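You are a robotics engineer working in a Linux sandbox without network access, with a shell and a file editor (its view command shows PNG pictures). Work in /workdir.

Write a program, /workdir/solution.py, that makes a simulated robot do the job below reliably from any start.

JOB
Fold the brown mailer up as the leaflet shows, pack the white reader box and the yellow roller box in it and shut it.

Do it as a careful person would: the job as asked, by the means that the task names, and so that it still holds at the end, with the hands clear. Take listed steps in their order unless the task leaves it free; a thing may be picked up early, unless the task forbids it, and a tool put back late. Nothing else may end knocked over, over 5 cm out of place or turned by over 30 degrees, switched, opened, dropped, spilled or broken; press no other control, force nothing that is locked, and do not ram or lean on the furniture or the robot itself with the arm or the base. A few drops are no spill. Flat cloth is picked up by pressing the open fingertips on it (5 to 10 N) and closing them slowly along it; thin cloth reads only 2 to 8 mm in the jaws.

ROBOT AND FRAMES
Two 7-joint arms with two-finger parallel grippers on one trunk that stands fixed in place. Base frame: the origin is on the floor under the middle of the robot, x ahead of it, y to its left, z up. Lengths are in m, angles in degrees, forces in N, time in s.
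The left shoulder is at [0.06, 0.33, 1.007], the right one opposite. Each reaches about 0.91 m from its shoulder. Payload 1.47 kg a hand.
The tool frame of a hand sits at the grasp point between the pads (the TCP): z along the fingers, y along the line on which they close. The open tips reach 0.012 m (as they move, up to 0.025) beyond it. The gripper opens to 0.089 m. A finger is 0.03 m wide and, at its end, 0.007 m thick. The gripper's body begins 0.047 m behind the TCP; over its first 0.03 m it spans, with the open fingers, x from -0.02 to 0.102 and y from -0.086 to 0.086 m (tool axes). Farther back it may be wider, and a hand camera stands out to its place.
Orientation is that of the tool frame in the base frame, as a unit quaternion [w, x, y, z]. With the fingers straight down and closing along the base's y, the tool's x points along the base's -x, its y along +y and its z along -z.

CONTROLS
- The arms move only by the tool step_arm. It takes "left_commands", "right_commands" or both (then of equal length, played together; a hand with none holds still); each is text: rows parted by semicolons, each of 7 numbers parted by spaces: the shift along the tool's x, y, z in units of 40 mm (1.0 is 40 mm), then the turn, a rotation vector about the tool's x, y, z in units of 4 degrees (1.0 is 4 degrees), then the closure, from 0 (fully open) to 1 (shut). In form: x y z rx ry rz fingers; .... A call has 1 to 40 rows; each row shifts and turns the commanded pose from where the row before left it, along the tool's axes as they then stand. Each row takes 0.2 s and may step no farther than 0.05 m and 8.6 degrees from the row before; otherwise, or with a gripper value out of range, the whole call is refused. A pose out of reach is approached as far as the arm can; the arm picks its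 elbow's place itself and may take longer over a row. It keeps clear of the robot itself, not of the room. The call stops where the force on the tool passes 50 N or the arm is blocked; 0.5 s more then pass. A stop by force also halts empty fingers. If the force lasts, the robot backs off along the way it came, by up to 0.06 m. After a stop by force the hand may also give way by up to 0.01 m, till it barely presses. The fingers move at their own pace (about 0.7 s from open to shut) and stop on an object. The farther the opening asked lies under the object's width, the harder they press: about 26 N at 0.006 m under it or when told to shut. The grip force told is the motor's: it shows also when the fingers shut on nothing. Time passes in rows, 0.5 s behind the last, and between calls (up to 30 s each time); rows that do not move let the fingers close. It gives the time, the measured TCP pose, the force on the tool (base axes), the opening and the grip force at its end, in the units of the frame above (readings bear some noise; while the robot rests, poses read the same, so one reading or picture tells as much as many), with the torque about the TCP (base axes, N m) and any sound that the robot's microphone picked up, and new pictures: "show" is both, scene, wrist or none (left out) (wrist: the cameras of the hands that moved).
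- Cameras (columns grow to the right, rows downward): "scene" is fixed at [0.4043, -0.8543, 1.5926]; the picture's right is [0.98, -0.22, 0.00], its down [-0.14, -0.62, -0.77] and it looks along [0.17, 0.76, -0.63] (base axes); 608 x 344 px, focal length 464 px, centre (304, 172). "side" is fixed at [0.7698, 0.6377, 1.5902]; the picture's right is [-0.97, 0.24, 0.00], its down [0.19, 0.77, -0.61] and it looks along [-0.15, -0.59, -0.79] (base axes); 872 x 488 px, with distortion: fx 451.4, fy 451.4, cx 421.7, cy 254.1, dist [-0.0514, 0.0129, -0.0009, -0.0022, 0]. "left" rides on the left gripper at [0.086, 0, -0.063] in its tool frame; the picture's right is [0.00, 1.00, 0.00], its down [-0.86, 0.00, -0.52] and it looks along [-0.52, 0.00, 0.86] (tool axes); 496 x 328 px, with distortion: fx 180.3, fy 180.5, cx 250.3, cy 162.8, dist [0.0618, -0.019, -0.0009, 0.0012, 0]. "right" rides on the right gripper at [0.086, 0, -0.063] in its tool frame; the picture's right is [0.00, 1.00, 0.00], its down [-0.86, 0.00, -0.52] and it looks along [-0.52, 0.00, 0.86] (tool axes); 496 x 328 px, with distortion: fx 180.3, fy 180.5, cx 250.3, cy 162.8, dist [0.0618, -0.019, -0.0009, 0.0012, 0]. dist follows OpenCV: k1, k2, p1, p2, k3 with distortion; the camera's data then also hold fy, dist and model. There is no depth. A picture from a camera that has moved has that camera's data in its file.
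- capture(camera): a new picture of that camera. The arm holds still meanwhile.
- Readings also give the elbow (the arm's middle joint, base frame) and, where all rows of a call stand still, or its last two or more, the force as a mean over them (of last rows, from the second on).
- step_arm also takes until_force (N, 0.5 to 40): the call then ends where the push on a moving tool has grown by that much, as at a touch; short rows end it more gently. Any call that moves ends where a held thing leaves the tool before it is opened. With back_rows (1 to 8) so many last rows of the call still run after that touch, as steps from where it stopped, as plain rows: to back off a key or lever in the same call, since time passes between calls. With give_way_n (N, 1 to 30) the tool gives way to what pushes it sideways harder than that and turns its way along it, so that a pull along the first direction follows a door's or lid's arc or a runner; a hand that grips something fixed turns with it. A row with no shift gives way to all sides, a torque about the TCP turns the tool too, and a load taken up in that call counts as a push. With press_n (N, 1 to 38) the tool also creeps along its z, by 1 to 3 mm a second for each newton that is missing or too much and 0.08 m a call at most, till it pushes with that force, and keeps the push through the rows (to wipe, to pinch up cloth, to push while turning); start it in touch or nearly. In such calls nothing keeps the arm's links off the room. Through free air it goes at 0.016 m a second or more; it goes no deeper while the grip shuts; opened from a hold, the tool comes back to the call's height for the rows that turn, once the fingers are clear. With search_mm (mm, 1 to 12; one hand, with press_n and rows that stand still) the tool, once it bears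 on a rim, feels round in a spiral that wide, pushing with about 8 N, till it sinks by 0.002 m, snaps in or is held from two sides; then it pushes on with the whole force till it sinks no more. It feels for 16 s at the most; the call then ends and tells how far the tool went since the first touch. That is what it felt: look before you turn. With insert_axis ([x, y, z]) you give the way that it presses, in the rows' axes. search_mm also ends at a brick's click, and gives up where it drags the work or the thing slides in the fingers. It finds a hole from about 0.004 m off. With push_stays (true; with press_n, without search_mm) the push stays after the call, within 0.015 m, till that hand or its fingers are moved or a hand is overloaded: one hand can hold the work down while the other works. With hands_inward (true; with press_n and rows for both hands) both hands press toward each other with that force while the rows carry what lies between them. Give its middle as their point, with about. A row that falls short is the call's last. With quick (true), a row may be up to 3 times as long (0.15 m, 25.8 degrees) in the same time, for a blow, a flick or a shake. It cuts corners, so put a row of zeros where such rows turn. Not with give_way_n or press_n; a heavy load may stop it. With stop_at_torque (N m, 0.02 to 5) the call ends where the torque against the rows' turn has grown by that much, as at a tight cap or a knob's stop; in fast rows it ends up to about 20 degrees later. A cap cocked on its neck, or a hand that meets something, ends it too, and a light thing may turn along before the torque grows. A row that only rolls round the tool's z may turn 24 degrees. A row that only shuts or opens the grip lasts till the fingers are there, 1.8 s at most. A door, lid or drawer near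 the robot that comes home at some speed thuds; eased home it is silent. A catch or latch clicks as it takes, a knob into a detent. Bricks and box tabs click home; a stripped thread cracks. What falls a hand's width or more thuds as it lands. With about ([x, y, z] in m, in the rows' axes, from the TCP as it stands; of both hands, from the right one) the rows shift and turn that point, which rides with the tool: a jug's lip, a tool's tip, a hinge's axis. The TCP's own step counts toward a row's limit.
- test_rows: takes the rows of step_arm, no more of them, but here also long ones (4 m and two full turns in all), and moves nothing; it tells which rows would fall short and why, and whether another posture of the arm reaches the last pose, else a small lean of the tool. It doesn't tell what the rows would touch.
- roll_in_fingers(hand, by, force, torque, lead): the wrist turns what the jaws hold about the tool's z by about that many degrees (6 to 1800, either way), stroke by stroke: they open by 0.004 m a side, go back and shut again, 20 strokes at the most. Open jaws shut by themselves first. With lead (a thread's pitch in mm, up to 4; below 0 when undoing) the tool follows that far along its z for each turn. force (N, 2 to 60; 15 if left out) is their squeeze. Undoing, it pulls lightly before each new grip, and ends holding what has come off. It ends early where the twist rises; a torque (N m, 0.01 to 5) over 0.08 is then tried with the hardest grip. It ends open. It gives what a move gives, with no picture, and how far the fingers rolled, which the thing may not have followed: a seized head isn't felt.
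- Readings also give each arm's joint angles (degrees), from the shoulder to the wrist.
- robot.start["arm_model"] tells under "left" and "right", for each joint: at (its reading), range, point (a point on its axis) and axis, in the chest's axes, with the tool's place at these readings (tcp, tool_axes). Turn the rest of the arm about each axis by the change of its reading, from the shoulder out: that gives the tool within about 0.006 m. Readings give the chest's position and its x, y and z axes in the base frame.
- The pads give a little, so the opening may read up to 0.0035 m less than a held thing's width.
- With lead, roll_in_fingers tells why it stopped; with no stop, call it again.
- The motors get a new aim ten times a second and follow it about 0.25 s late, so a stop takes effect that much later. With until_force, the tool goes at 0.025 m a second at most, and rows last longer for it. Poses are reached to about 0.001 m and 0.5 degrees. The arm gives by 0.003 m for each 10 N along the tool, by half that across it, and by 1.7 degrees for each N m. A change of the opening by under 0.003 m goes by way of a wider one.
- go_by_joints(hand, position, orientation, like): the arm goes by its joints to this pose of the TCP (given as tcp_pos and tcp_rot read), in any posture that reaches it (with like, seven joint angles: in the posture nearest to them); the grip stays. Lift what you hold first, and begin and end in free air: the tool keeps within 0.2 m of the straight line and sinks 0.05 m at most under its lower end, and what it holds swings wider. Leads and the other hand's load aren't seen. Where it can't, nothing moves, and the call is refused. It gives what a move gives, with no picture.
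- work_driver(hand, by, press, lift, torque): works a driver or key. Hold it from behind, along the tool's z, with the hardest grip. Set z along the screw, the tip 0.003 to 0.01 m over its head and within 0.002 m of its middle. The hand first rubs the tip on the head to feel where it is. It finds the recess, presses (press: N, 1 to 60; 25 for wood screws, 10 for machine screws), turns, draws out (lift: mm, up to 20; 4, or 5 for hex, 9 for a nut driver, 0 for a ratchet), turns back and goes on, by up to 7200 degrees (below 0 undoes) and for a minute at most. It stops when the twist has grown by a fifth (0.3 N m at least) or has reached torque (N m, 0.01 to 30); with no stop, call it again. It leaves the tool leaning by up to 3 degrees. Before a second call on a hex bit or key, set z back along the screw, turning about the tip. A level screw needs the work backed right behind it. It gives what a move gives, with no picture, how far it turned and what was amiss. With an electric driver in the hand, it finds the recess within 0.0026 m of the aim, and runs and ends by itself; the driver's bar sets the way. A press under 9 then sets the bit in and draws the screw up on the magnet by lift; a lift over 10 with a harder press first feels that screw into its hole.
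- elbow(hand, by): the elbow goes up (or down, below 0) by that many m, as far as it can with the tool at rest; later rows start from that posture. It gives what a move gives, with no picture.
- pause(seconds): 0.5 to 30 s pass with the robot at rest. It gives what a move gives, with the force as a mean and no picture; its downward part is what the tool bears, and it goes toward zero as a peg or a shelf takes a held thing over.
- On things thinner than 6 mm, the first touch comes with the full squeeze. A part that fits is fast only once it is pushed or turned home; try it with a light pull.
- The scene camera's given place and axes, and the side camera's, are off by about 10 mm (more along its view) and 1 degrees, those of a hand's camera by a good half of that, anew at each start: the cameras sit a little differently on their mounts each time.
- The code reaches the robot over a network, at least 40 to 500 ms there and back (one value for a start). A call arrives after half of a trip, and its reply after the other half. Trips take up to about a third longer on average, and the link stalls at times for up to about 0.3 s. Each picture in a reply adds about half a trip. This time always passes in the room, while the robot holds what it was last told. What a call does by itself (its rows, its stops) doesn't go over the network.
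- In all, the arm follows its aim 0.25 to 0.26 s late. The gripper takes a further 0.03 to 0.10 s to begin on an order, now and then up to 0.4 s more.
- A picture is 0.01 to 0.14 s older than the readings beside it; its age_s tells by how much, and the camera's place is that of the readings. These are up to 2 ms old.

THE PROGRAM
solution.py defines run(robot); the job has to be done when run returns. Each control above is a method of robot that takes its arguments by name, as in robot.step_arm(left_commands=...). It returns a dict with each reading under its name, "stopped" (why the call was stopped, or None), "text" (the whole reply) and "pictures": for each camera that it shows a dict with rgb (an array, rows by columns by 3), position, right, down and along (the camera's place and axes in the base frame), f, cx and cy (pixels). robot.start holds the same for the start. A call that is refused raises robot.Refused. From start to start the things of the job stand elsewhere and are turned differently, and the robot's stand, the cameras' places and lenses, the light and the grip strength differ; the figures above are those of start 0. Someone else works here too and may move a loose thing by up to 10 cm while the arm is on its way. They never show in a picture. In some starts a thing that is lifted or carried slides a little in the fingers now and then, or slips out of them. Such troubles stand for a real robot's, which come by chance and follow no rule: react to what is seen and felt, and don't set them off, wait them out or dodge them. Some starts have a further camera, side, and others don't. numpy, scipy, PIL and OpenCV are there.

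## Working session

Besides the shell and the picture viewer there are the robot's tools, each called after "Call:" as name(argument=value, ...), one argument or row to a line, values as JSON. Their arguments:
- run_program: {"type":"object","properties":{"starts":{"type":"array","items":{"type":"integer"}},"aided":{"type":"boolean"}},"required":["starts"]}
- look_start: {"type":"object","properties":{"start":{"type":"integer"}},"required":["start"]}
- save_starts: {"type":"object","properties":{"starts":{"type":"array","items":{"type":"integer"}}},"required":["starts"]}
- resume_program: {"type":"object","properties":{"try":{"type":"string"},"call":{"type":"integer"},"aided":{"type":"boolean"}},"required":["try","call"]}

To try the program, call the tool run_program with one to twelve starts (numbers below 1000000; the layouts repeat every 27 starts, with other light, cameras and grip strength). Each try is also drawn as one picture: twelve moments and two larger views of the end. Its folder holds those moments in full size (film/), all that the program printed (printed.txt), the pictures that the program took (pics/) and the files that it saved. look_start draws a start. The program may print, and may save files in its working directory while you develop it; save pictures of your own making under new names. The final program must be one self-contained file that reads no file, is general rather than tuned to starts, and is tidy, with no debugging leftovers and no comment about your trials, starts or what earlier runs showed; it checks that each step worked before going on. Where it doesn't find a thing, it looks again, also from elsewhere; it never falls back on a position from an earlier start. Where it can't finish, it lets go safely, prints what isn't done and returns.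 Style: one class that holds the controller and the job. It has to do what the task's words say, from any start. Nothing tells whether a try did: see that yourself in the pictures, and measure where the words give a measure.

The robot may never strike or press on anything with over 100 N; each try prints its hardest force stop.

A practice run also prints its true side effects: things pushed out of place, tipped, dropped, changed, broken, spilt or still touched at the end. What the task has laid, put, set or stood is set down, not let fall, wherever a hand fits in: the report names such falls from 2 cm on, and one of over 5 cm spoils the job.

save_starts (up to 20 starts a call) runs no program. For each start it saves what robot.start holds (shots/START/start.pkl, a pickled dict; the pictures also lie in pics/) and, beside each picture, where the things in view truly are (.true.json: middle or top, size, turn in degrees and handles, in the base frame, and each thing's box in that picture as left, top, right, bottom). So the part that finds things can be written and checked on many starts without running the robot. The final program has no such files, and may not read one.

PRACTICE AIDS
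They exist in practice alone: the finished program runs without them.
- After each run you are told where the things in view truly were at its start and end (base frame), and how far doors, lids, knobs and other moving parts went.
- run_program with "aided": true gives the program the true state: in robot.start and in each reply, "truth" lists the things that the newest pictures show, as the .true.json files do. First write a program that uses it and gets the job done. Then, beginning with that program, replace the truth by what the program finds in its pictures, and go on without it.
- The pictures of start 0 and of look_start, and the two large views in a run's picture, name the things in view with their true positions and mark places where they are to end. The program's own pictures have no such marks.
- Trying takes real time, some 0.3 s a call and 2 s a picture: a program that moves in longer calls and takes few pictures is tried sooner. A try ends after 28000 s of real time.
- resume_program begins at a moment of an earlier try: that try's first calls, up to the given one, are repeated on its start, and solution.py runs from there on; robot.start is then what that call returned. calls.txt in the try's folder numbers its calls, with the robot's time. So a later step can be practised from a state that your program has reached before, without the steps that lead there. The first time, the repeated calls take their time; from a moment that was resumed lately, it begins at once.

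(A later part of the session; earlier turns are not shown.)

View /workdir/v/a.png

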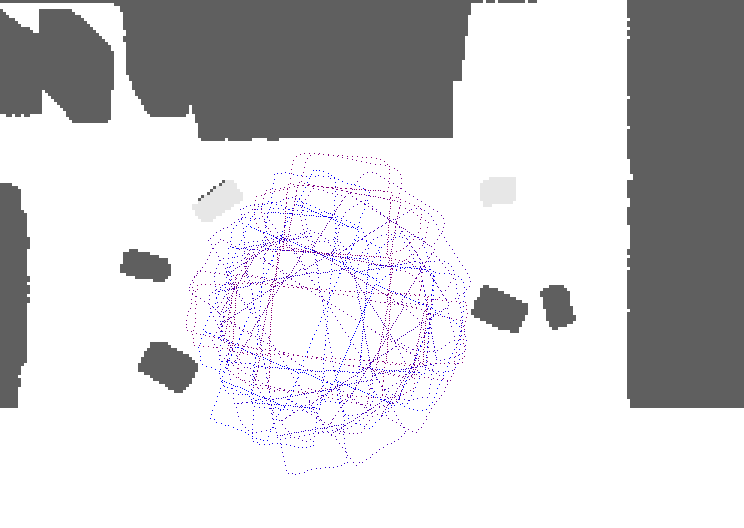

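```bash
cd /workdir; ls; wc -l src/*.py; cat src/00_head.py src/05_model.py src/10_motion.py
```

```text
__pycache__
build.py
dev.py
dev_tail.py
exp1.py
handview.py
kin.py
layouts.py
lg.py
m.py
m2.py
m3.py
mock.py
mont.py
off.py
old_steps.py
ov.py
pics
runs
shots
solution.py
src
start0
steps.py
steps_041.py
t1.py
util.py
v
  121 src/00_head.py
   46 src/05_model.py
  218 src/10_motion.py
  194 src/20_vision.py
   92 src/30_search.py
  118 src/40_slide.py
  361 src/50_fold.py
  153 src/60_pack.py
  106 src/70_shut.py
   53 src/90_run.py
 1462 total
"""Fold a roll-end mailer, pack the reader box and the roller box in it and shut it.

Lengths are in mm and angles in degrees. The mailer's frame has its origin on the bench under the
middle of the base panel, u to the right, v toward the lid and z up. A waypoint is a tuple of the
TCP's position, the tool's axes (both in the robot's frame) and the closure of the jaws.
"""
import cv2
import numpy as np
from scipy import ndimage, sparse
from scipy.sparse.csgraph import dijkstra
from scipy.spatial.transform import Rotation

BENCH = 740.0
CARD = 3.0
JAWS = 88.9
AREA = ((120, 1000), (-620, 620))  # the part of the bench that is searched, in x and y
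ARM_STIFFNESS = 2.4  # N per mm
RIGHT, LEFT = 1, -1
HAND = {RIGHT: 'right', LEFT: 'left'}

# Creases of the blank, and the heights and lengths that follow from them.
SIDE_U, WALL_V, HINGE_Z = 98.3, 56.5, 1.2
OUTER, TOP, STRIP = 61.0, 6.9, 128.0
LID_Z, LID, WING_U, EAR_U = 62.0, 109.7, 86.6, 95.0
RIM_U, RIM_Z = 95.0, 63.5
NOTCH = (119.0, 121.5)  # where a finger fits between a back ear and a wing

# Outlines beside the blank over which the fingers pass low while they fold it.
ELBOW_ROOM = (((-255, -35), (255, -35), (255, 15), (-255, 15)), ((-90, 200), (125, 200), (125, 250), (90, 292), (-90, 292)),
              ((-165, -125), (165, -125), (165, 105), (-165, 105)))

# The things to pack: the colour of each, the share of it that the label leaves, its size and its place along u.
GOODS = {
    'white reader box': ('white', 0.85, (56, 40, 18), 27),
    'yellow roller box': ('yellow', 0.2, (78, 30, 18), -26),
}

# Ways to take a box, the best first: the wrist's lean toward the camera, its tilt across, and the jaws' skew.
# Only a hand that leans toward its camera fits under the raised lid.
GRASPS = ([(lean, tilt, skew) for skew in (0, 15, -15) for tilt in (0, 12, -12) for lean in (12, 20)]
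          + [(lean, tilt, 0) for tilt in (0, 12, -12) for lean in (0, -15, -30)])

# Spheres that enclose a hand behind its fingers: middle in tool axes, and radius.
HAND_SPHERES = np.array([[90, 0, -78, 28], [0, 0, -100, 60], [0, 52, -50, 22], [0, -52, -50, 22], [0, 0, -200, 48]])
NARROW = (15, 0, 0)  # the narrow side of the fingertips, in tool axes

# Corners of the shut fingertips in tool axes, from the middle of their end.
FINGER_CORNERS = np.array([[x, side * y, -h] for x in (-15, 15) for side in (-1, 1)
                           for y, h in ((4.6, 0), (11.5, 7.5))])


def sind(angle):
    return np.sin(np.radians(angle))


def cosd(angle):
    return np.cos(np.radians(angle))


def heading(angle):
    return np.array([cosd(angle), sind(angle)])


def wrap(angle, period=360):
    return (angle + period / 2) % period - period / 2


def rotation(axis, angle):
    """Matrix that turns about a unit axis."""
    x, y, z = axis
    cross = np.array([[0, -z, y], [z, 0, -x], [-y, x, 0]])
    return np.eye(3) + sind(angle) * cross + (1 - cosd(angle)) * cross @ cross


def yawed(angle):
    return rotation((0, 0, 1), angle)


def blend(first, second, share):
    """Axes part of the way from the first to the second."""
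    return first @ Rotation.from_rotvec(share * Rotation.from_matrix(first.T @ second).as_rotvec()).as_matrix()


def downward(camera, lean=0, toward=0):
    """Tool axes with the fingers down, the camera on one bearing and the wrist leaning toward another."""
    return yawed(toward) @ rotation((0, 1, 0), lean) @ yawed(camera - toward) @ np.diag([1., -1, -1])


def sideways(wrist, camera):
    """Tool axes with the wrist in one direction from the fingers and the camera nearest to another."""
    z = -np.array(wrist, float) / np.linalg.norm(wrist)
    x = np.array(camera, float) - z * (z @ camera)
    x /= np.linalg.norm(x)
    return np.column_stack([x, np.cross(z, x), z])


def tip_reach(closure):
    """How far the fingertips stand out beyond the TCP."""
    return np.sqrt(55 ** 2 - (JAWS * (1 - closure) / 2 - 9) ** 2) - 30.04


def closure_for(width):
    return 1 - width / JAWS


def touching(point, push, axes):
    """Place of the shut fingertips at which they just reach a card's face at the point."""
    push = np.array(push, float) / np.linalg.norm(push)
    return np.array(point, float) - push * (CARD / 2 + (FINGER_CORNERS @ axes.T @ push).max())



def swung(angle, radius):
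    """Distance out from its crease and height of a point on the outer face of a raised wall."""
    return radius * cosd(angle) + 1.3 * sind(angle), HINGE_Z + radius * sind(angle) - 1.3 * cosd(angle)


def on_lid(angle, u, length, inward=0.0):
    """Point of the lid, tipped forward from upright by the angle: so far from its crease and off its middle plane."""
    return np.array([u, WALL_V - length * sind(angle) - inward * cosd(angle),
                     LID_Z + length * cosd(angle) - inward * sind(angle)])

def blank_panels():
    """Each panel of the flat blank: its parent, a point of its crease, the way out from it, and its outline.

    The base has no parent; its angle tells how far it has tipped up about the back crease."""
    def both(half):
        return half + [(-u, v) for u, v in reversed(half)]

    panels = {
        'base': (None, (0, WALL_V), (0, -1), both([(SIDE_U, -WALL_V), (SIDE_U, WALL_V)])),
        'front wall': ('base', (0, -WALL_V), (0, -1), both(
            [(EAR_U, -WALL_V), (EAR_U, -116.7), (11, -116.7), (9.5, -111.2), (5.5, -107.2)])),
        'back wall': ('base', (0, WALL_V), (0, 1), both([(EAR_U, WALL_V), (EAR_U, 117.3)])),
        'lid': ('back wall', (0, 117.3), (0, 1), both([(WING_U, 117.3), (WING_U, 227)])),
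        'tuck flap': ('lid', (0, 227), (0, 1), both([(82, 227), (82, 259), (79, 270), (71, 278), (60, 281)])),
    }
    ear = [(EAR_U, 59.5), (147, 59.5), (147, 99), (122, 114), (EAR_U, 115)]
    wing = [(WING_U, 121), (110, 131), (128, 148), (139, 167), (139, 203), (WING_U, 221)]
    inner = [(166.2, 53.5), (224.5, 51), (224.5, 41), (227, 40), (227, 20), (224.5, 19)]
    for side, hand in HAND.items():
        half = {
            'front ear': ('front wall', EAR_U, [(u, -v) for u, v in ear]),
            'back ear': ('back wall', EAR_U, ear),
            'lid wing': ('lid', WING_U, wing),
            'outer wall': ('base', SIDE_U, [(SIDE_U, -57.5), (159.3, -57.5), (159.3, 57.5), (SIDE_U, 57.5)]),
            'wall top': (hand + ' outer wall', 159.3, [(159.3, -57.5), (166.2, -53.5), (166.2, 53.5), (159.3, 57.5)]),
            'inner wall': (hand + ' wall top', 166.2, inner + [(u, -v) for u, v in reversed(inner)]),
        }
        for name, (parent, crease, outline) in half.items():
            panels[hand + ' ' + name] = (parent, (side * crease, 0), (side, 0), [(side * u, v) for u, v in outline])
    return panels


def rim_points(outline, spacing=4):
    """Points along a closed outline in the card's middle plane, and the outline's direction at each."""
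    points, tangents = [], []
    for start, end in zip(np.array(outline, float), np.roll(outline, -1, axis=0)):
        length = np.linalg.norm(end - start)
        count = int(np.ceil(length / spacing))
        points += [start + (end - start) * (index + 0.5) / count for index in range(count)]
        tangents += [(end - start) / length] * count
    return np.c_[points, np.full(len(points), CARD / 2)], np.c_[tangents, np.zeros(len(points))]


PANELS = blank_panels()
RIMS = {name: rim_points(panel[3]) for name, panel in PANELS.items()}

class MailerJob:
    """Controller of both arms and the steps of the job. A step that goes wrong raises RuntimeError."""

    def __init__(self, robot):
        self.robot = robot
        self.reading = robot.start
        self.arms = robot.start['arm_model']
        self.chest = np.array(robot.start['chest position']) * 1000
        self.aim = {side: self.pose(side) for side in HAND}
        self.unsure = {side: False for side in HAND}
        self.closure = {side: 0.0 for side in HAND}
        self.mount = {hand: np.zeros(6) for hand in HAND.values()}
        self.holds = {side: None for side in HAND}
        self.clicks = 0
        self.angle = {name: 0.0 for name in PANELS}
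        self.boxes = {name: None for name in GOODS}
        self.blocked = self.reserved = np.zeros(self.bench_grid(5).shape[:2], bool)
        self.set_frame((450, 0), -90)

    # ---------------------------------------------------------------- frames and readings

    def set_frame(self, middle, yaw):
        self.origin = np.array([middle[0], middle[1], BENCH])
        self.yaw = yaw
        self.axes = yawed(yaw)

    def pose(self, side):
        w, x, y, z = self.reading[HAND[side] + '_tcp_rot']
        return np.array(self.reading[HAND[side] + '_tcp_pos']) * 1000, Rotation.from_quat([x, y, z, w]).as_matrix()

    def opening(self, side):
        return self.reading[HAND[side] + '_opening'] * 1000

    def force(self, side):
        return self.axes.T @ self.reading[HAND[side] + '_force']

    def tip(self, side, offset=(0, 0, 0)):
        """Measured place of the fingertips in the mailer's frame."""
        position, axes = self.pose(side)
        reach = tip_reach(closure_for(self.opening(side)))
        return self.axes.T @ (position + axes @ (np.array(offset) + [0, 0, reach]) - self.origin)

    def at(self, point, axes, closure=1, offset=(0, 0, 0), side=RIGHT, place=None):
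        """Waypoint that puts the fingertips, plus an offset in tool axes, at a point of the mailer's frame.

        With side LEFT everything is mirrored, so that one description serves both halves.
        With a place (x, y and yaw) the mailer is thought to lie there."""
        x, y, yaw = (*self.origin[:2], self.yaw) if place is None else place
        frame, flip = yawed(yaw) @ np.diag([side, 1, 1]), np.diag([1, side, 1])
        axes = frame @ axes @ flip
        reach = flip @ offset + [0, 0, tip_reach(closure)]
        return (x, y, BENCH) + frame @ point - axes @ reach, axes, closure

    def here(self, side, shift=(0, 0, 0), closure=None):
        """The hand's present aim, shifted in the mailer's frame."""
        position, axes = self.aim[side]
        return position + self.axes @ shift, axes, self.closure[side] if closure is None else closure

    def shifted(self, waypoint, shift):
        return waypoint[0] + self.axes @ shift, waypoint[1], waypoint[2]

    def turned(self, waypoint, point, axis, angle):
        """The waypoint turned about a line of the mailer's frame."""
        turn = rotation(self.axes @ axis, angle)
        pivot = self.origin + self.axes @ point
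        return pivot + turn @ (waypoint[0] - pivot), turn @ waypoint[1], waypoint[2]

    # ---------------------------------------------------------------- arm model

    def chain(self, side, joints):
        """TCP, tool axes, and a point and the direction of each joint's axis."""
        arm = self.arms[HAND[side]]
        turn, shift, points, directions = np.eye(3), np.zeros(3), [], []
        for point, axis, rest, joint in zip(arm['point'], arm['axis'], arm['at'], joints):
            point, axis = np.array(point) * 1000 + self.chest, np.array(axis) / np.linalg.norm(axis)
            points.append(turn @ point + shift)
            directions.append(turn @ axis)
            step = rotation(axis, joint - rest)
            shift, turn = shift + turn @ (point - step @ point), turn @ step
        tcp = turn @ (np.array(arm['tcp']) * 1000 + self.chest) + shift
        return tcp, turn @ np.array(arm['tool_axes']).T, np.array(points), np.array(directions)

    def shoulder(self, side):
        return np.array(self.arms[HAND[side]]['point'][0]) * 1000 + self.chest

    def posture(self, side, waypoint):
        """Joint angles for a waypoint with the elbow up and the wrist bent down, and by how much they miss it."""
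        arm = self.arms[HAND[side]]
        low, high = np.array(arm['range']).T + [[3], [-3]]
        low[5] = 0
        toward = waypoint[0] - self.shoulder(side)
        bearing = np.sign(arm['axis'][0][2]) * np.degrees(np.arctan2(toward[1], toward[0]))
        best = None
        for roll in (0, -115, 115):
            joints = np.array([bearing, 25, 0, 90, 0, 55, roll], float)
            for step in range(30):
                tcp, axes, points, directions = self.chain(side, joints)
                error = np.r_[waypoint[0] - tcp, 200 * Rotation.from_matrix(waypoint[1] @ axes.T).as_rotvec()]
                jacobian = np.vstack([np.cross(directions, tcp - points).T, 200 * directions.T])
                jacobian[:, 2] = 0
                change = np.degrees(np.linalg.solve(jacobian.T @ jacobian + 100 * np.eye(7), jacobian.T @ error))
                joints = np.clip(joints + change * min(1, 25 / (np.abs(change).max() + 1e-9)), low, high)
                if np.abs(change).max() < 0.02:
                    break
            miss = np.linalg.norm(error)
            if best is None or miss < best[1]:
                best = joints, miss
            if miss < 0.5:
                break
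        return best

    # ---------------------------------------------------------------- motion

    def note(self, reading):
        self.reading = reading
        self.clicks += sum(line.count('click') for line in reading['text'].split('\n') if line.startswith('heard'))

    def rows(self, paths):
        """Rows of step_arm that take the hands through their waypoints in step."""
        rows = {side: [] for side in paths}
        now = {side: self.aim[side] for side in paths}
        for index in range(max(map(len, paths.values()))):
            goal = {side: path[min(index, len(path) - 1)] for side, path in paths.items()}
            shift = {side: goal[side][0] - now[side][0] for side in paths}
            turn = {side: Rotation.from_matrix(now[side][1].T @ goal[side][1]).as_rotvec(degrees=True)
                    for side in paths}
            count = 1
            for side in paths:
                rolls = np.linalg.norm(turn[side][:2]) < 1e-4 and np.linalg.norm(shift[side]) < 1e-4
                need = max(np.linalg.norm(shift[side]) / 40, np.linalg.norm(turn[side]) / (23.5 if rolls else 8.5))
                count = max(count, int(np.ceil(need - 1e-6)))
            for side in paths:
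                axes = now[side][1]
                for _ in range(count):
                    row = [*(axes.T @ shift[side] / count / 40), *(turn[side] / count / 4), goal[side][2]]
                    rows[side].append(' '.join('%.5f' % number for number in row))
                    axes = axes @ Rotation.from_rotvec(turn[side] / count, degrees=True).as_matrix()
            now = goal
        return rows

    def move(self, paths, **options):
        """Run each hand through its list of waypoints."""
        rows = self.rows(paths)
        short = False
        for first in range(0, len(next(iter(rows.values()))), 40):
            commands = {HAND[side] + '_commands': ';'.join(lines[first:first + 40]) for side, lines in rows.items()}
            self.note(self.robot.step_arm(**commands, **options))
            short = short or 'out of reach' in self.reading['text']
            if self.reading['stopped']:
                break
        stopped = self.reading['stopped']
        for side, path in paths.items():
            position, axes = self.pose(side)
            push = np.array(self.reading[HAND[side] + '_force'])
            self.closure[side] = path[-1][2]
            if stopped or short or 'press_n' in options:
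                self.aim[side], self.unsure[side] = (position - push / ARM_STIFFNESS, axes), True
            elif self.unsure[side] and np.linalg.norm(push) < 2:
                self.aim[side], self.unsure[side] = (position, axes), False
            else:
                self.aim[side] = path[-1][:2]
        if stopped and 'held thing left' in stopped:
            self.move({side: self.rest_of(side, path) for side, path in paths.items()}, **options)
        elif stopped and 'until_force' not in options:
            raise RuntimeError('the arm was stopped: ' + stopped)

    def strokes(self, side, *paths):
        """Run a hand through several paths. It lags behind its aim, so it reaches a turning point only at a path's end."""
        for path in paths:
            self.move({side: path})

    def rest_of(self, side, path):
        """The part of a path that lies ahead of the hand."""
        distances = [np.linalg.norm(waypoint[0] - self.aim[side][0]) for waypoint in path]
        return path[int(np.argmin(distances)):]

    def swing(self, side, waypoint):
        """Go to a waypoint in free air by the joints, which also unwinds the wrist."""
        x, y, z, w = Rotation.from_matrix(waypoint[1]).as_quat()
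        try:
            self.note(self.robot.go_by_joints(hand=HAND[side], position=(waypoint[0] / 1000).tolist(),
                                              orientation=[float(w), float(x), float(y), float(z)],
                                              like=self.posture(side, waypoint)[0].tolist()))
        except self.robot.Refused as refusal:
            raise RuntimeError('the %s arm found no way: %s' % (HAND[side], refusal))
        self.aim[side], self.unsure[side] = self.pose(side), False
        if self.reading['stopped']:
            raise RuntimeError('the arm was stopped: ' + self.reading['stopped'])

    def push(self, side, newtons, direction, waypoints, **options):
        """Creep in a direction of the mailer's frame till the hand pushes with that force."""
        axis = self.aim[side][1].T @ self.axes @ direction
        self.move({side: waypoints}, press_n=newtons, insert_axis=axis.tolist(), **options)

    def press(self, side, newtons, rows=6, want=None):
        """Press down and stay so. A pressing arm also shoves away from its shoulder, which is made up for.

        With want, the sideways force on the hand is then trimmed to that."""
        outward = (self.axes.T @ (self.aim[side][0] - self.shoulder(side)))[:2]
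        trim = np.r_[-0.22 * newtons * outward / np.linalg.norm(outward), 0]
        if want is not None:
            trim[:2] -= 0.5 * np.array(want)
        shares = np.interp(range(rows), [1, rows - 3], [0, 1])
        self.push(side, newtons, (0, 0, -1), [self.here(side, trim * share) for share in shares], push_stays=True)
        for _ in range(0 if want is None else 2):
            excess = self.force(side)[:2] - want
            if np.linalg.norm(excess) < 5:
                break
            self.push(side, newtons, (0, 0, -1), [self.here(side, np.r_[0.45 * excess, 0])] * 3, push_stays=True)

    def settle(self, side, height, offset=(0, 0, 0)):
        """Bring the fingertips to a height more exactly than a plain move does."""
        for _ in range(3):
            error = height - self.tip(side, offset)[2]
            if abs(error) < 0.25:
                break
            self.move({side: [self.here(side, (0, 0, error))]})
```

```bash
cd /workdir; cat src/50_fold.py; cat build.py; cat /tmp/ed1.py
```

```text
    # ---------------------------------------------------------------- taking and giving up holds

    def bearing(self, side):
        """Bearing of the hand's camera: 0 is outward, away from the other arm, and 90 straight ahead."""
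        x, y, _ = self.aim[side][1][:, 0]
        return np.degrees(np.arctan2(x, -side * y))

    def station(self, side, camera, out=200):
        """Waypoint high up beside the mailer, from where the hand sees it. The camera cannot face its own shoulder."""
        if -125 < camera < -20:
            camera = -125 if camera < -65 else -20
        return self.at((out, -30, 210), downward(camera), self.closure[side], side=side, place=(*self.origin[:2], -90))

    def park(self, side, out=200):
        self.move({side: [self.station(side, self.bearing(side), out)]})

    def ready(self, side, camera):
        """Go to the station with the camera on a bearing."""
        if np.linalg.norm(self.aim[side][0] - self.station(side, camera)[0]) > 80:
            self.park(side)
        self.swing(side, self.station(side, camera))

    def release(self, side):
        """Stop pressing, open the jaws a little, back out along the fingers and go to the station."""
        position, axes = self.pose(side)
        gripping = self.reading[HAND[side] + '_grip_force'] > 5 and self.opening(side) > 1.2
        closure = max(closure_for(self.opening(side) + 28), 0) if gripping else self.closure[side]
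        if position[2] < BENCH + 200:
            self.move({side: [(position, axes, self.closure[side])] + [(position, axes, closure)] * 2
                       + [(position - 85 * axes[:, 2], axes, closure)]})
        self.holds[side] = None
        self.park(side)

    def hold_flat(self, point, axes, closure, newtons, want=None):
        """Pin the card to the bench with both fingertips of the left hand."""
        height = 6.5 + 15 * abs(axes[2, 0]) + (JAWS * (1 - closure) / 2 + 4.6) * abs(axes[2, 1])
        self.move({LEFT: [self.at((*point, height + rise), axes, closure) for rise in (60, 40, 25, 12, 5, 0)]})
        self.press(LEFT, newtons, 8, want)
        self.holds[LEFT], self.angle['base'] = 'flat', 0

    def on_front_wall(self, side, radius, closure, angle=75):
        return self.at((50, -WALL_V - radius * cosd(angle), HINGE_Z + radius * sind(angle)),
                       downward(0, 90 - angle, -90), closure, side=side)

    def hold_front_wall(self, side, newtons):
        """Grip the raised front wall from above, and press the mailer down by it."""
        if self.holds[side] != 'front wall':
            self.ready(side, 0)
            self.look()
            angle = np.clip(self.angle['front wall'], 60, 90)
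            self.move({side: [self.on_front_wall(side, radius, 0.55, angle) for radius in (120, 90, 60, 40, 18)]
                       + [self.on_front_wall(side, 18, closure) for closure in (0.8, 1, 1)]})
            if not 1.2 < self.opening(side) < 6:
                raise RuntimeError('the %s hand missed the front wall' % HAND[side])
            self.holds[side], self.angle['front wall'] = 'front wall', 75
        if newtons:
            self.press(side, newtons)

    def hold_side_wall(self, side):
        """Grip a finished side wall from above, and press the mailer down by it."""
        if self.holds[side] != 'side wall':
            self.ready(side, -90)
            self.look()
            self.move({side: [self.at((RIM_U, -22 - 0.3 * (z - 42), z), downward(-90, 18, -90), closure, side=side)
                              for z, closure in ((110, 0.7), (80, 0.7), (60, 0.7), (42, 0.7), (42, 1), (42, 1))]})
            if not 6 < self.opening(side) < 14:
                raise RuntimeError('the %s hand missed the side wall' % HAND[side])
            self.press(side, 18)
            self.holds[side] = 'side wall'

    # ---------------------------------------------------------------- front and back wall

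    def lift_front_edge(self):
        """Push against the blank's front edge with the narrow side of the fingers, and lift it by friction."""
        def at_edge(out, z):
            return self.at((35, -WALL_V - out, z), downward(90, 1, 90), 1, NARROW)

        self.move({RIGHT: [at_edge(out, z) for out, z in ((74, 60), (72, 15), (69, 6), (66, 1.2))]})
        self.settle(RIGHT, 0.4, NARROW)
        self.push(RIGHT, 12, (0, 1, 0), [self.here(RIGHT)] * 7)
        radius = -WALL_V - self.tip(RIGHT, NARROW)[1]
        if abs(radius - 60) > 7:
            raise RuntimeError('the finger missed the front edge')
        self.strokes(RIGHT, [at_edge(*swung(angle, min(radius, 61) - 6 + angle / 35)) for angle in range(4, 57, 4)],
                     [at_edge(*swung(56, 70))])

    def fold_front_wall(self):
        """Lift the front wall by its edge, then get under it and bend it far over, so that it stays up."""
        def behind(angle, radius, u=80, lean=None):
            out, height = swung(angle, radius)
            lean = lean or np.interp(angle, [115, 150], [35, 17])
            return self.at((u, -WALL_V - out, height), downward(90, lean, -90), 1, NARROW)

        self.ready(LEFT, 90)
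        self.ready(RIGHT, 90)
        self.move({LEFT: [self.at((-15, 24, 130), downward(90, 15, 90), 0)],
                   RIGHT: [self.at((60, -130, 130), downward(90))]})
        if self.look('front wall') and self.angle['front wall'] < 5:
            self.place_blank()
            return self.fold_front_wall()
        self.hold_flat((-15, 24), downward(90, 20, 90), 0, 30, (0, 3))
        self.look()
        if self.angle['front wall'] < 20:
            self.lift_front_edge()
        self.strokes(RIGHT, [behind(30, 82, 50, 15), behind(15, 76)]
                     + [behind(angle, 52) for angle in (*range(20, 141, 10), 149)],
                     [behind(angle, 54) for angle in range(135, 70, -15)] + [behind(75, 92)])
        self.angle['front wall'] = 75
        self.ready(RIGHT, 0)
        self.check(front_wall=62)

    def start_back_crease(self):
        """Pin the back wall and swing the base up by the front wall and down again, which leaves the lid raised."""
        def swinging(angle):
            grip = self.turned(self.on_front_wall(RIGHT, 18, 1), (0, WALL_V, HINGE_Z), (-1, 0, 0), angle)
            crease = 0, WALL_V - 2 * WALL_V * cosd(angle), HINGE_Z + 2 * WALL_V * sind(angle)
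            return self.turned(grip, crease, (1, 0, 0), 0.5 * angle)

        if not self.holds[LEFT]:
            self.ready(LEFT, 90)
            self.ready(RIGHT, 0)
            self.look('base', 'back wall')
            if self.angle['back wall'] >= 18:
                return
        self.move({LEFT: [self.here(LEFT, (0, 0, 30))]})
        self.hold_flat((-30, 92), downward(90, 18, 90), 0, 30)
        self.hold_front_wall(RIGHT, 0)
        self.strokes(RIGHT, [swinging(angle) for angle in range(2, 59, 4)], [swinging(angle) for angle in (50, 42, 34, 27)])
        self.release(LEFT)
        self.move({RIGHT: [swinging(angle) for angle in range(24, -1, -4)]})
        self.angle['back wall'] = 26
        self.ready(LEFT, 0)
        self.check(back_wall=18)

    def fold_back_wall(self):
        """Pin the left side flap, reach under the raised lid and bend the back wall far over with it."""
        low, high = sideways((0.77, 0, 0.64), (-1, 0, 0)), sideways((0.88, 0.15, 0.45), (-0.3, 0, 1))

        def behind(angle, radius, u, axes):
            out, height = swung(angle, radius)
            return self.at(touching((u, WALL_V + out, height), (0, -sind(angle), cosd(angle)), axes)
                           + CARD / 2 * np.array([0, -sind(angle), cosd(angle)]), axes)

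        def over(angle):
            axes = blend(high, downward(180, 28, 45), np.interp(angle, [95, 135], [0, 1]))
            return behind(angle, np.interp(angle, [75, 95, 115, 135, 145], [180, 150, 100, 60, 52]), 62, axes)

        self.ready(LEFT, 0)
        if not self.holds[RIGHT]:
            self.look('base', 'back wall')
        self.hold_flat((-205, 0), downward(180, 5, 180), 0.2, 25, (0, 0))
        self.release(RIGHT)
        self.look()
        self.ready(RIGHT, 150)
        self.strokes(RIGHT, [self.at((u, 228, z), low) for u, z in ((190, 130), (150, 90), (115, 50), (100, 34), (76, 33))],
                     [behind(angle, 182, 66, blend(low, high, min((angle - 18) / 24, 1))) for angle in range(25, 66, 10)]
                     + [over(angle) for angle in (*range(75, 136, 10), 140, 145, 149)],
                     [over(angle) for angle in range(145, 64, -10)] + [self.at((200, 130, 170), high)])
        self.angle['back wall'] = 71
        self.move({RIGHT: [self.station(RIGHT, 180, 230)]})
        self.ready(RIGHT, 0)
        self.release(LEFT)
        self.check(back_wall=60)

    # ---------------------------------------------------------------- ears

    def fold_ear(self, side, end):
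        """Sweep an ear of the back wall (end 1) or the front wall (end -1) far in."""
        height = 20 if end > 0 else 16

        def axes(angle):
            if end < 0:
                return downward(0, 12, 0)
            return downward(np.interp(angle, [0, 120], [0, -25]), np.interp(angle, [45, 135], [30, 15]),
                            np.interp(angle, [60, 150], [0, -70]))

        def behind(angle, shift=(0, 0, 0), lean=None):
            radius = np.interp(angle, [0, 60, 100], [52, 45, 38] if end > 0 else [46, 40, 36])
            lean = lean or (np.interp(angle, [0, 90, 150], [0, 8, 20]) if end > 0 else 15)
            wall = WALL_V + height * sind(lean) / cosd(lean)
            point = EAR_U + radius * cosd(angle), end * (wall - radius * sind(angle)), height
            return self.at(touching(point, (-sind(angle), -end * cosd(angle), 0), axes(angle)) + shift,
                           axes(angle), side=side)

        room = 14 if end > 0 else -30
        self.strokes(side, [behind(0, (u, room, z), 15) for u, z in ((60, 90), (25, 45), (0, 0))],
                     [behind(angle) for angle in (*range(0, 136, 15), 152)],
                     [behind(angle) for angle in (130, 110, 90, 70)] + [behind(70, (45, -5 * end, 70))])

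    def fold_ears(self, side):
        if self.holds[side]:
            self.release(side)
        self.ready(side, 0)
        self.hold_front_wall(-side, 15)
        self.look()
        names = HAND[side] + ' front ear', HAND[side] + ' back ear'
        for name, end in zip(names, (-1, 1)):
            if self.angle[name] < 62:
                self.fold_ear(side, end)
                self.angle[name] = 76
        self.park(side)
        self.check(**{name: 62 for name in names}, back_wall=52)

    # ---------------------------------------------------------------- side walls

    def under_flap(self, side, v, point, lean=35, camera=180, depth=14):
        """Waypoint that sets the fingers' side, so far up from their tips, against a point given by u and z."""
        u, z = point + heading(-lean) * (15 * abs(cosd(camera)) + 11.5 * abs(sind(camera)))
        return self.at((u, v, z), downward(camera, lean, 0), 1, (0, 0, -depth), side)

    @staticmethod
    def flap_end(angle, tilt=0):
        """u and z of the end of a straight side flap, with the mailer tipped up on that side by the tilt."""
        return np.array([-SIDE_U, HINGE_Z]) + 2 * SIDE_U * heading(tilt) + STRIP * heading(tilt + angle)

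    def raise_side(self, side):
        """Tip the mailer by its front wall, get a finger under a side flap and bend it up, so that it stays raised."""
        def under(point, lean=35, depth=14):
            return self.under_flap(side, -10, point, lean, 180, depth)

        def lifting(angle):
            return under(self.flap_end(angle), np.interp(angle, [40, 85], [35, 0]), np.interp(angle, [50, 80], [14, 22]))

        def tipped(tilt):
            return self.turned(self.on_front_wall(-side, 18, 1), (-side * SIDE_U, 0, 0), (0, -side, 0), tilt)

        if self.holds[side]:
            self.release(side)
        self.ready(side, 180)
        self.hold_front_wall(-side, 0)
        self.move({side: [under(np.array([245, 120]))]})
        self.look()
        self.move({-side: [tipped(tilt) for tilt in np.linspace(0, 9, 6)]})
        self.move({side: [under(self.flap_end(0, 9) + gap, depth=28) for gap in ((20, 10), (10, -3), (0, 0))]})
        shares = np.linspace(0.1, 1, 10)
        self.move({side: [under(self.flap_end(40 * share, 9 * (1 - share)), depth=28 - 14 * share) for share in shares],
                   -side: [tipped(9 * (1 - share)) for share in shares]})
        self.strokes(side, [lifting(angle) for angle in range(45, 96, 5)], [lifting(angle) for angle in range(85, 34, -10)]
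                     + [under(self.flap_end(35) + (35, 10)), under(np.array([245, 170]))])
        name = HAND[side] + ' outer wall'
        self.angle[name] = 42
        self.check(**{name: 28})

    def at_ears(self, side, u, v, z, closure):
        return self.at((u, v, z), downward(-90, 9, -90), closure, side=side)

    def leave_ears(self, side):
        u, v, z = self.tip(side) * (side, 1, 1)
        self.move({side: [self.at_ears(side, u, v, z + 1, 1)] + [
            self.at_ears(side, u, v, z, closure)
            for u, z, closure in ((u, z + 2, 0.9), (94, 20, 0.85), (99, 40, 0.75), (100, 110, 0.75))]})
        self.holds[side] = None

    def square_walls(self):
        """Pinch both right ears and drag them down, which pulls the walls upright; then the left ears keep them so."""
        self.ready(RIGHT, -90)
        self.hold_front_wall(LEFT, 0)
        self.move({RIGHT: [self.at_ears(RIGHT, 125, -30, 150, 0.7), self.at_ears(RIGHT, 100, 6.5, 110, 0.7)],
                   LEFT: [self.on_front_wall(LEFT, 18, 1, angle) for angle in (80, 85, 91)]})
        self.press(LEFT, 10, 5)
        self.angle['front wall'] = 91
        self.look()
        self.move({RIGHT: [self.at_ears(RIGHT, u, 6.5, z, closure) for u, z, closure in (
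            (100, 90, 0.7), (100, 60, 0.7), (100, 35, 0.7), (98, 31, 0.8), (95, 31, 0.9), (93, 31, 1), (92, 31, 1))]})
        if not 1.2 < self.opening(RIGHT) < 7:
            raise RuntimeError('the right hand missed the ears')
        self.press(RIGHT, 38, 14)
        for _ in range(2):
            if self.tip(RIGHT)[2] > 7:
                self.push(RIGHT, 38, (0, 0, -1), [self.here(RIGHT)] * 8, push_stays=True)
        u, v, z = self.tip(RIGHT)
        self.move({RIGHT: [self.at_ears(RIGHT, u, v, z, 1), self.at_ears(RIGHT, u, v, z + 3.5, 1)]})
        self.settle(RIGHT, z + 3.5)
        self.angle.update({'back wall': 89, 'right front ear': 90, 'right back ear': 90, 'right outer wall': 30})
        self.release(LEFT)
        self.hold_ears(LEFT)
        self.leave_ears(RIGHT)
        self.park(RIGHT)
        self.angle.update({'right front ear': 80, 'right back ear': 80})
        self.check(back_wall=85, front_wall=85)

    def hold_ears(self, side):
        """Press on the base between the tips of two ears and pinch them, so that both walls stay as they stand."""
        self.ready(side, -90)
        self.move({side: [self.at_ears(side, 110, -50, 140, 0.7), self.at_ears(side, 98, 1, 110, 0.7)]})
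        self.look()
        self.move({side: [self.at_ears(side, u, 1, z, closure) for u, z, closure in (
            (98, 90, 0.7), (98, 60, 0.7), (98, 30, 0.7), (95, 24, 0.8), (91, 18, 0.9), (91, 8, 0.9))]})
        self.press(side, 20)
        self.push(side, 22, (0, 0, -1), [self.here(side, closure=1)] * 3, push_stays=True)
        if not 1.2 < self.opening(side) < 7 or self.tip(side)[2] > 9:
            raise RuntimeError('the %s hand missed the ears' % HAND[side])
        self.holds[side] = 'ears'
        self.angle.update({HAND[side] + ' front ear': 93, HAND[side] + ' back ear': 93, HAND[side] + ' outer wall': 30})

    def roll_side(self, side):
        """Stand a side flap up, roll it over the ears between the open jaws and push its tabs into their slots."""
        def astride(point, width, gap, depth=0.0):
            return self.at((point[0], -30, point[1]), downward(-90), closure_for(width), (0, width / 2 + gap, -depth), side)

        def bending(angle, radius, width, gap, depth=0.0):
            point = np.array([SIDE_U, HINGE_Z + OUTER]) + radius * heading(90 + angle) + 1.25 * heading(angle)
            return astride(point, width, gap, depth)

        def folding(angle, radius):
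            point = np.array([SIDE_U - TOP, HINGE_Z + OUTER]) + radius * heading(90 + angle) + 1.25 * heading(angle)
            return astride(point, 100 - point[0], 0)

        def closing(width, z):
            return self.at((100.5 - width / 2, -30, z), downward(-90), closure_for(width), side=side)

        self.ready(side, 180)
        self.move({side: [self.under_flap(side, -30, np.array([245, 150]))]})
        self.look(HAND[side] + ' outer wall')
        self.move({side: [self.under_flap(side, -30, self.flap_end(25) + (25, 15))] + [
            self.under_flap(side, -30, self.flap_end(angle), np.interp(angle, [40, 80], [35, 0]),
                            np.interp(angle, [60, 90], [180, 270]), np.interp(angle, [50, 80], [14, 22]))
            for angle in range(25, 91, 5)]})
        self.clicks = 0
        self.strokes(side, [bending(angle, 47, 0, 11.5, 7.5) for angle in range(5, 46, 5)],
                     [bending(45 + 4.5 * step, 44 + step / 2, 6.5 * step, 6) for step in range(1, 11)],
                     [folding(angle, 48 if angle < 130 else 50) for angle in range(100, 141, 10)]
                     + [closing(42, 20), closing(38, 11)],
                     [closing(*step) for step in ((31, 10), (26, 11), (21, 13), (17, 15), (13, 17), (10, 19))])
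        self.angle.update({HAND[side] + ' ' + name: angle for name, angle in (
            ('outer wall', 90), ('wall top', 85), ('inner wall', 95), ('front ear', 90), ('back ear', 90))})
        self.latch(side)

    def latch(self, side):
        """Drag the rolled wall down between the jaws, and press on its top, till both tabs have clicked."""
        def above(z, closure):
            return self.at((RIM_U, -30, z), downward(-90), closure, side=side)

        for _ in range(3):
            self.move({side: [above(20, 1)] * 2})
            if not 6 < self.opening(side) < 13:
                raise RuntimeError('the %s wall is not rolled in' % HAND[side])
            self.press(side, 34, 10)
            self.move({side: [above(20, 1), above(20, 0.75), above(20, 0.75), above(75, 0.75)]})
            if self.clicks < 2:
                self.move({side: [above(75, 1)] * 2 + [above(RIM_Z + 3, 1)]})
                self.press(side, 25)
                self.move({side: [above(75, 1)]})
            if self.clicks >= 2:
                self.move({side: [self.here(side, (0, -10, 50))]})
                return self.park(side)
            self.move({side: [above(75, 0.7)] * 2 + [above(45, 0.7), above(20, 0.7)]})
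        raise RuntimeError('the tabs of the %s wall did not click' % HAND[side])

    def roll_right_side(self):
        if self.holds[LEFT] != 'ears':
            self.hold_ears(LEFT)
        self.roll_side(RIGHT)

    def roll_left_side(self):
        self.hold_side_wall(RIGHT)
        if self.holds[LEFT]:
            self.leave_ears(LEFT)
        self.roll_side(LEFT)
        self.release(RIGHT)
import glob,sys
def build(extra=''):
    open('/workdir/solution.py','w').write(''.join(open(f).read() for f in sorted(glob.glob('/workdir/src/*.py')))+extra)
if __name__=='__main__':
    a=sys.argv[1:]   # LAST TROUBLES [RESUME]
    build(open('/workdir/dev_tail.py').read()+'CHEAT=%r;LAST=%s;TROUBLES=%s;RESUME=%r\n'%(a[0].endswith('c'),a[0].rstrip('c'),a[1],a[2] if len(a)>2 else None) if a else '')
import re
def sub(f,a,b,n=1):
    s=open('/workdir/src/'+f).read(); assert s.count(a)>=1,(f,a); assert n==0 or s.count(a)==n,(f,a,s.count(a)); open('/workdir/src/'+f,'w').write(s.replace(a,b))
```

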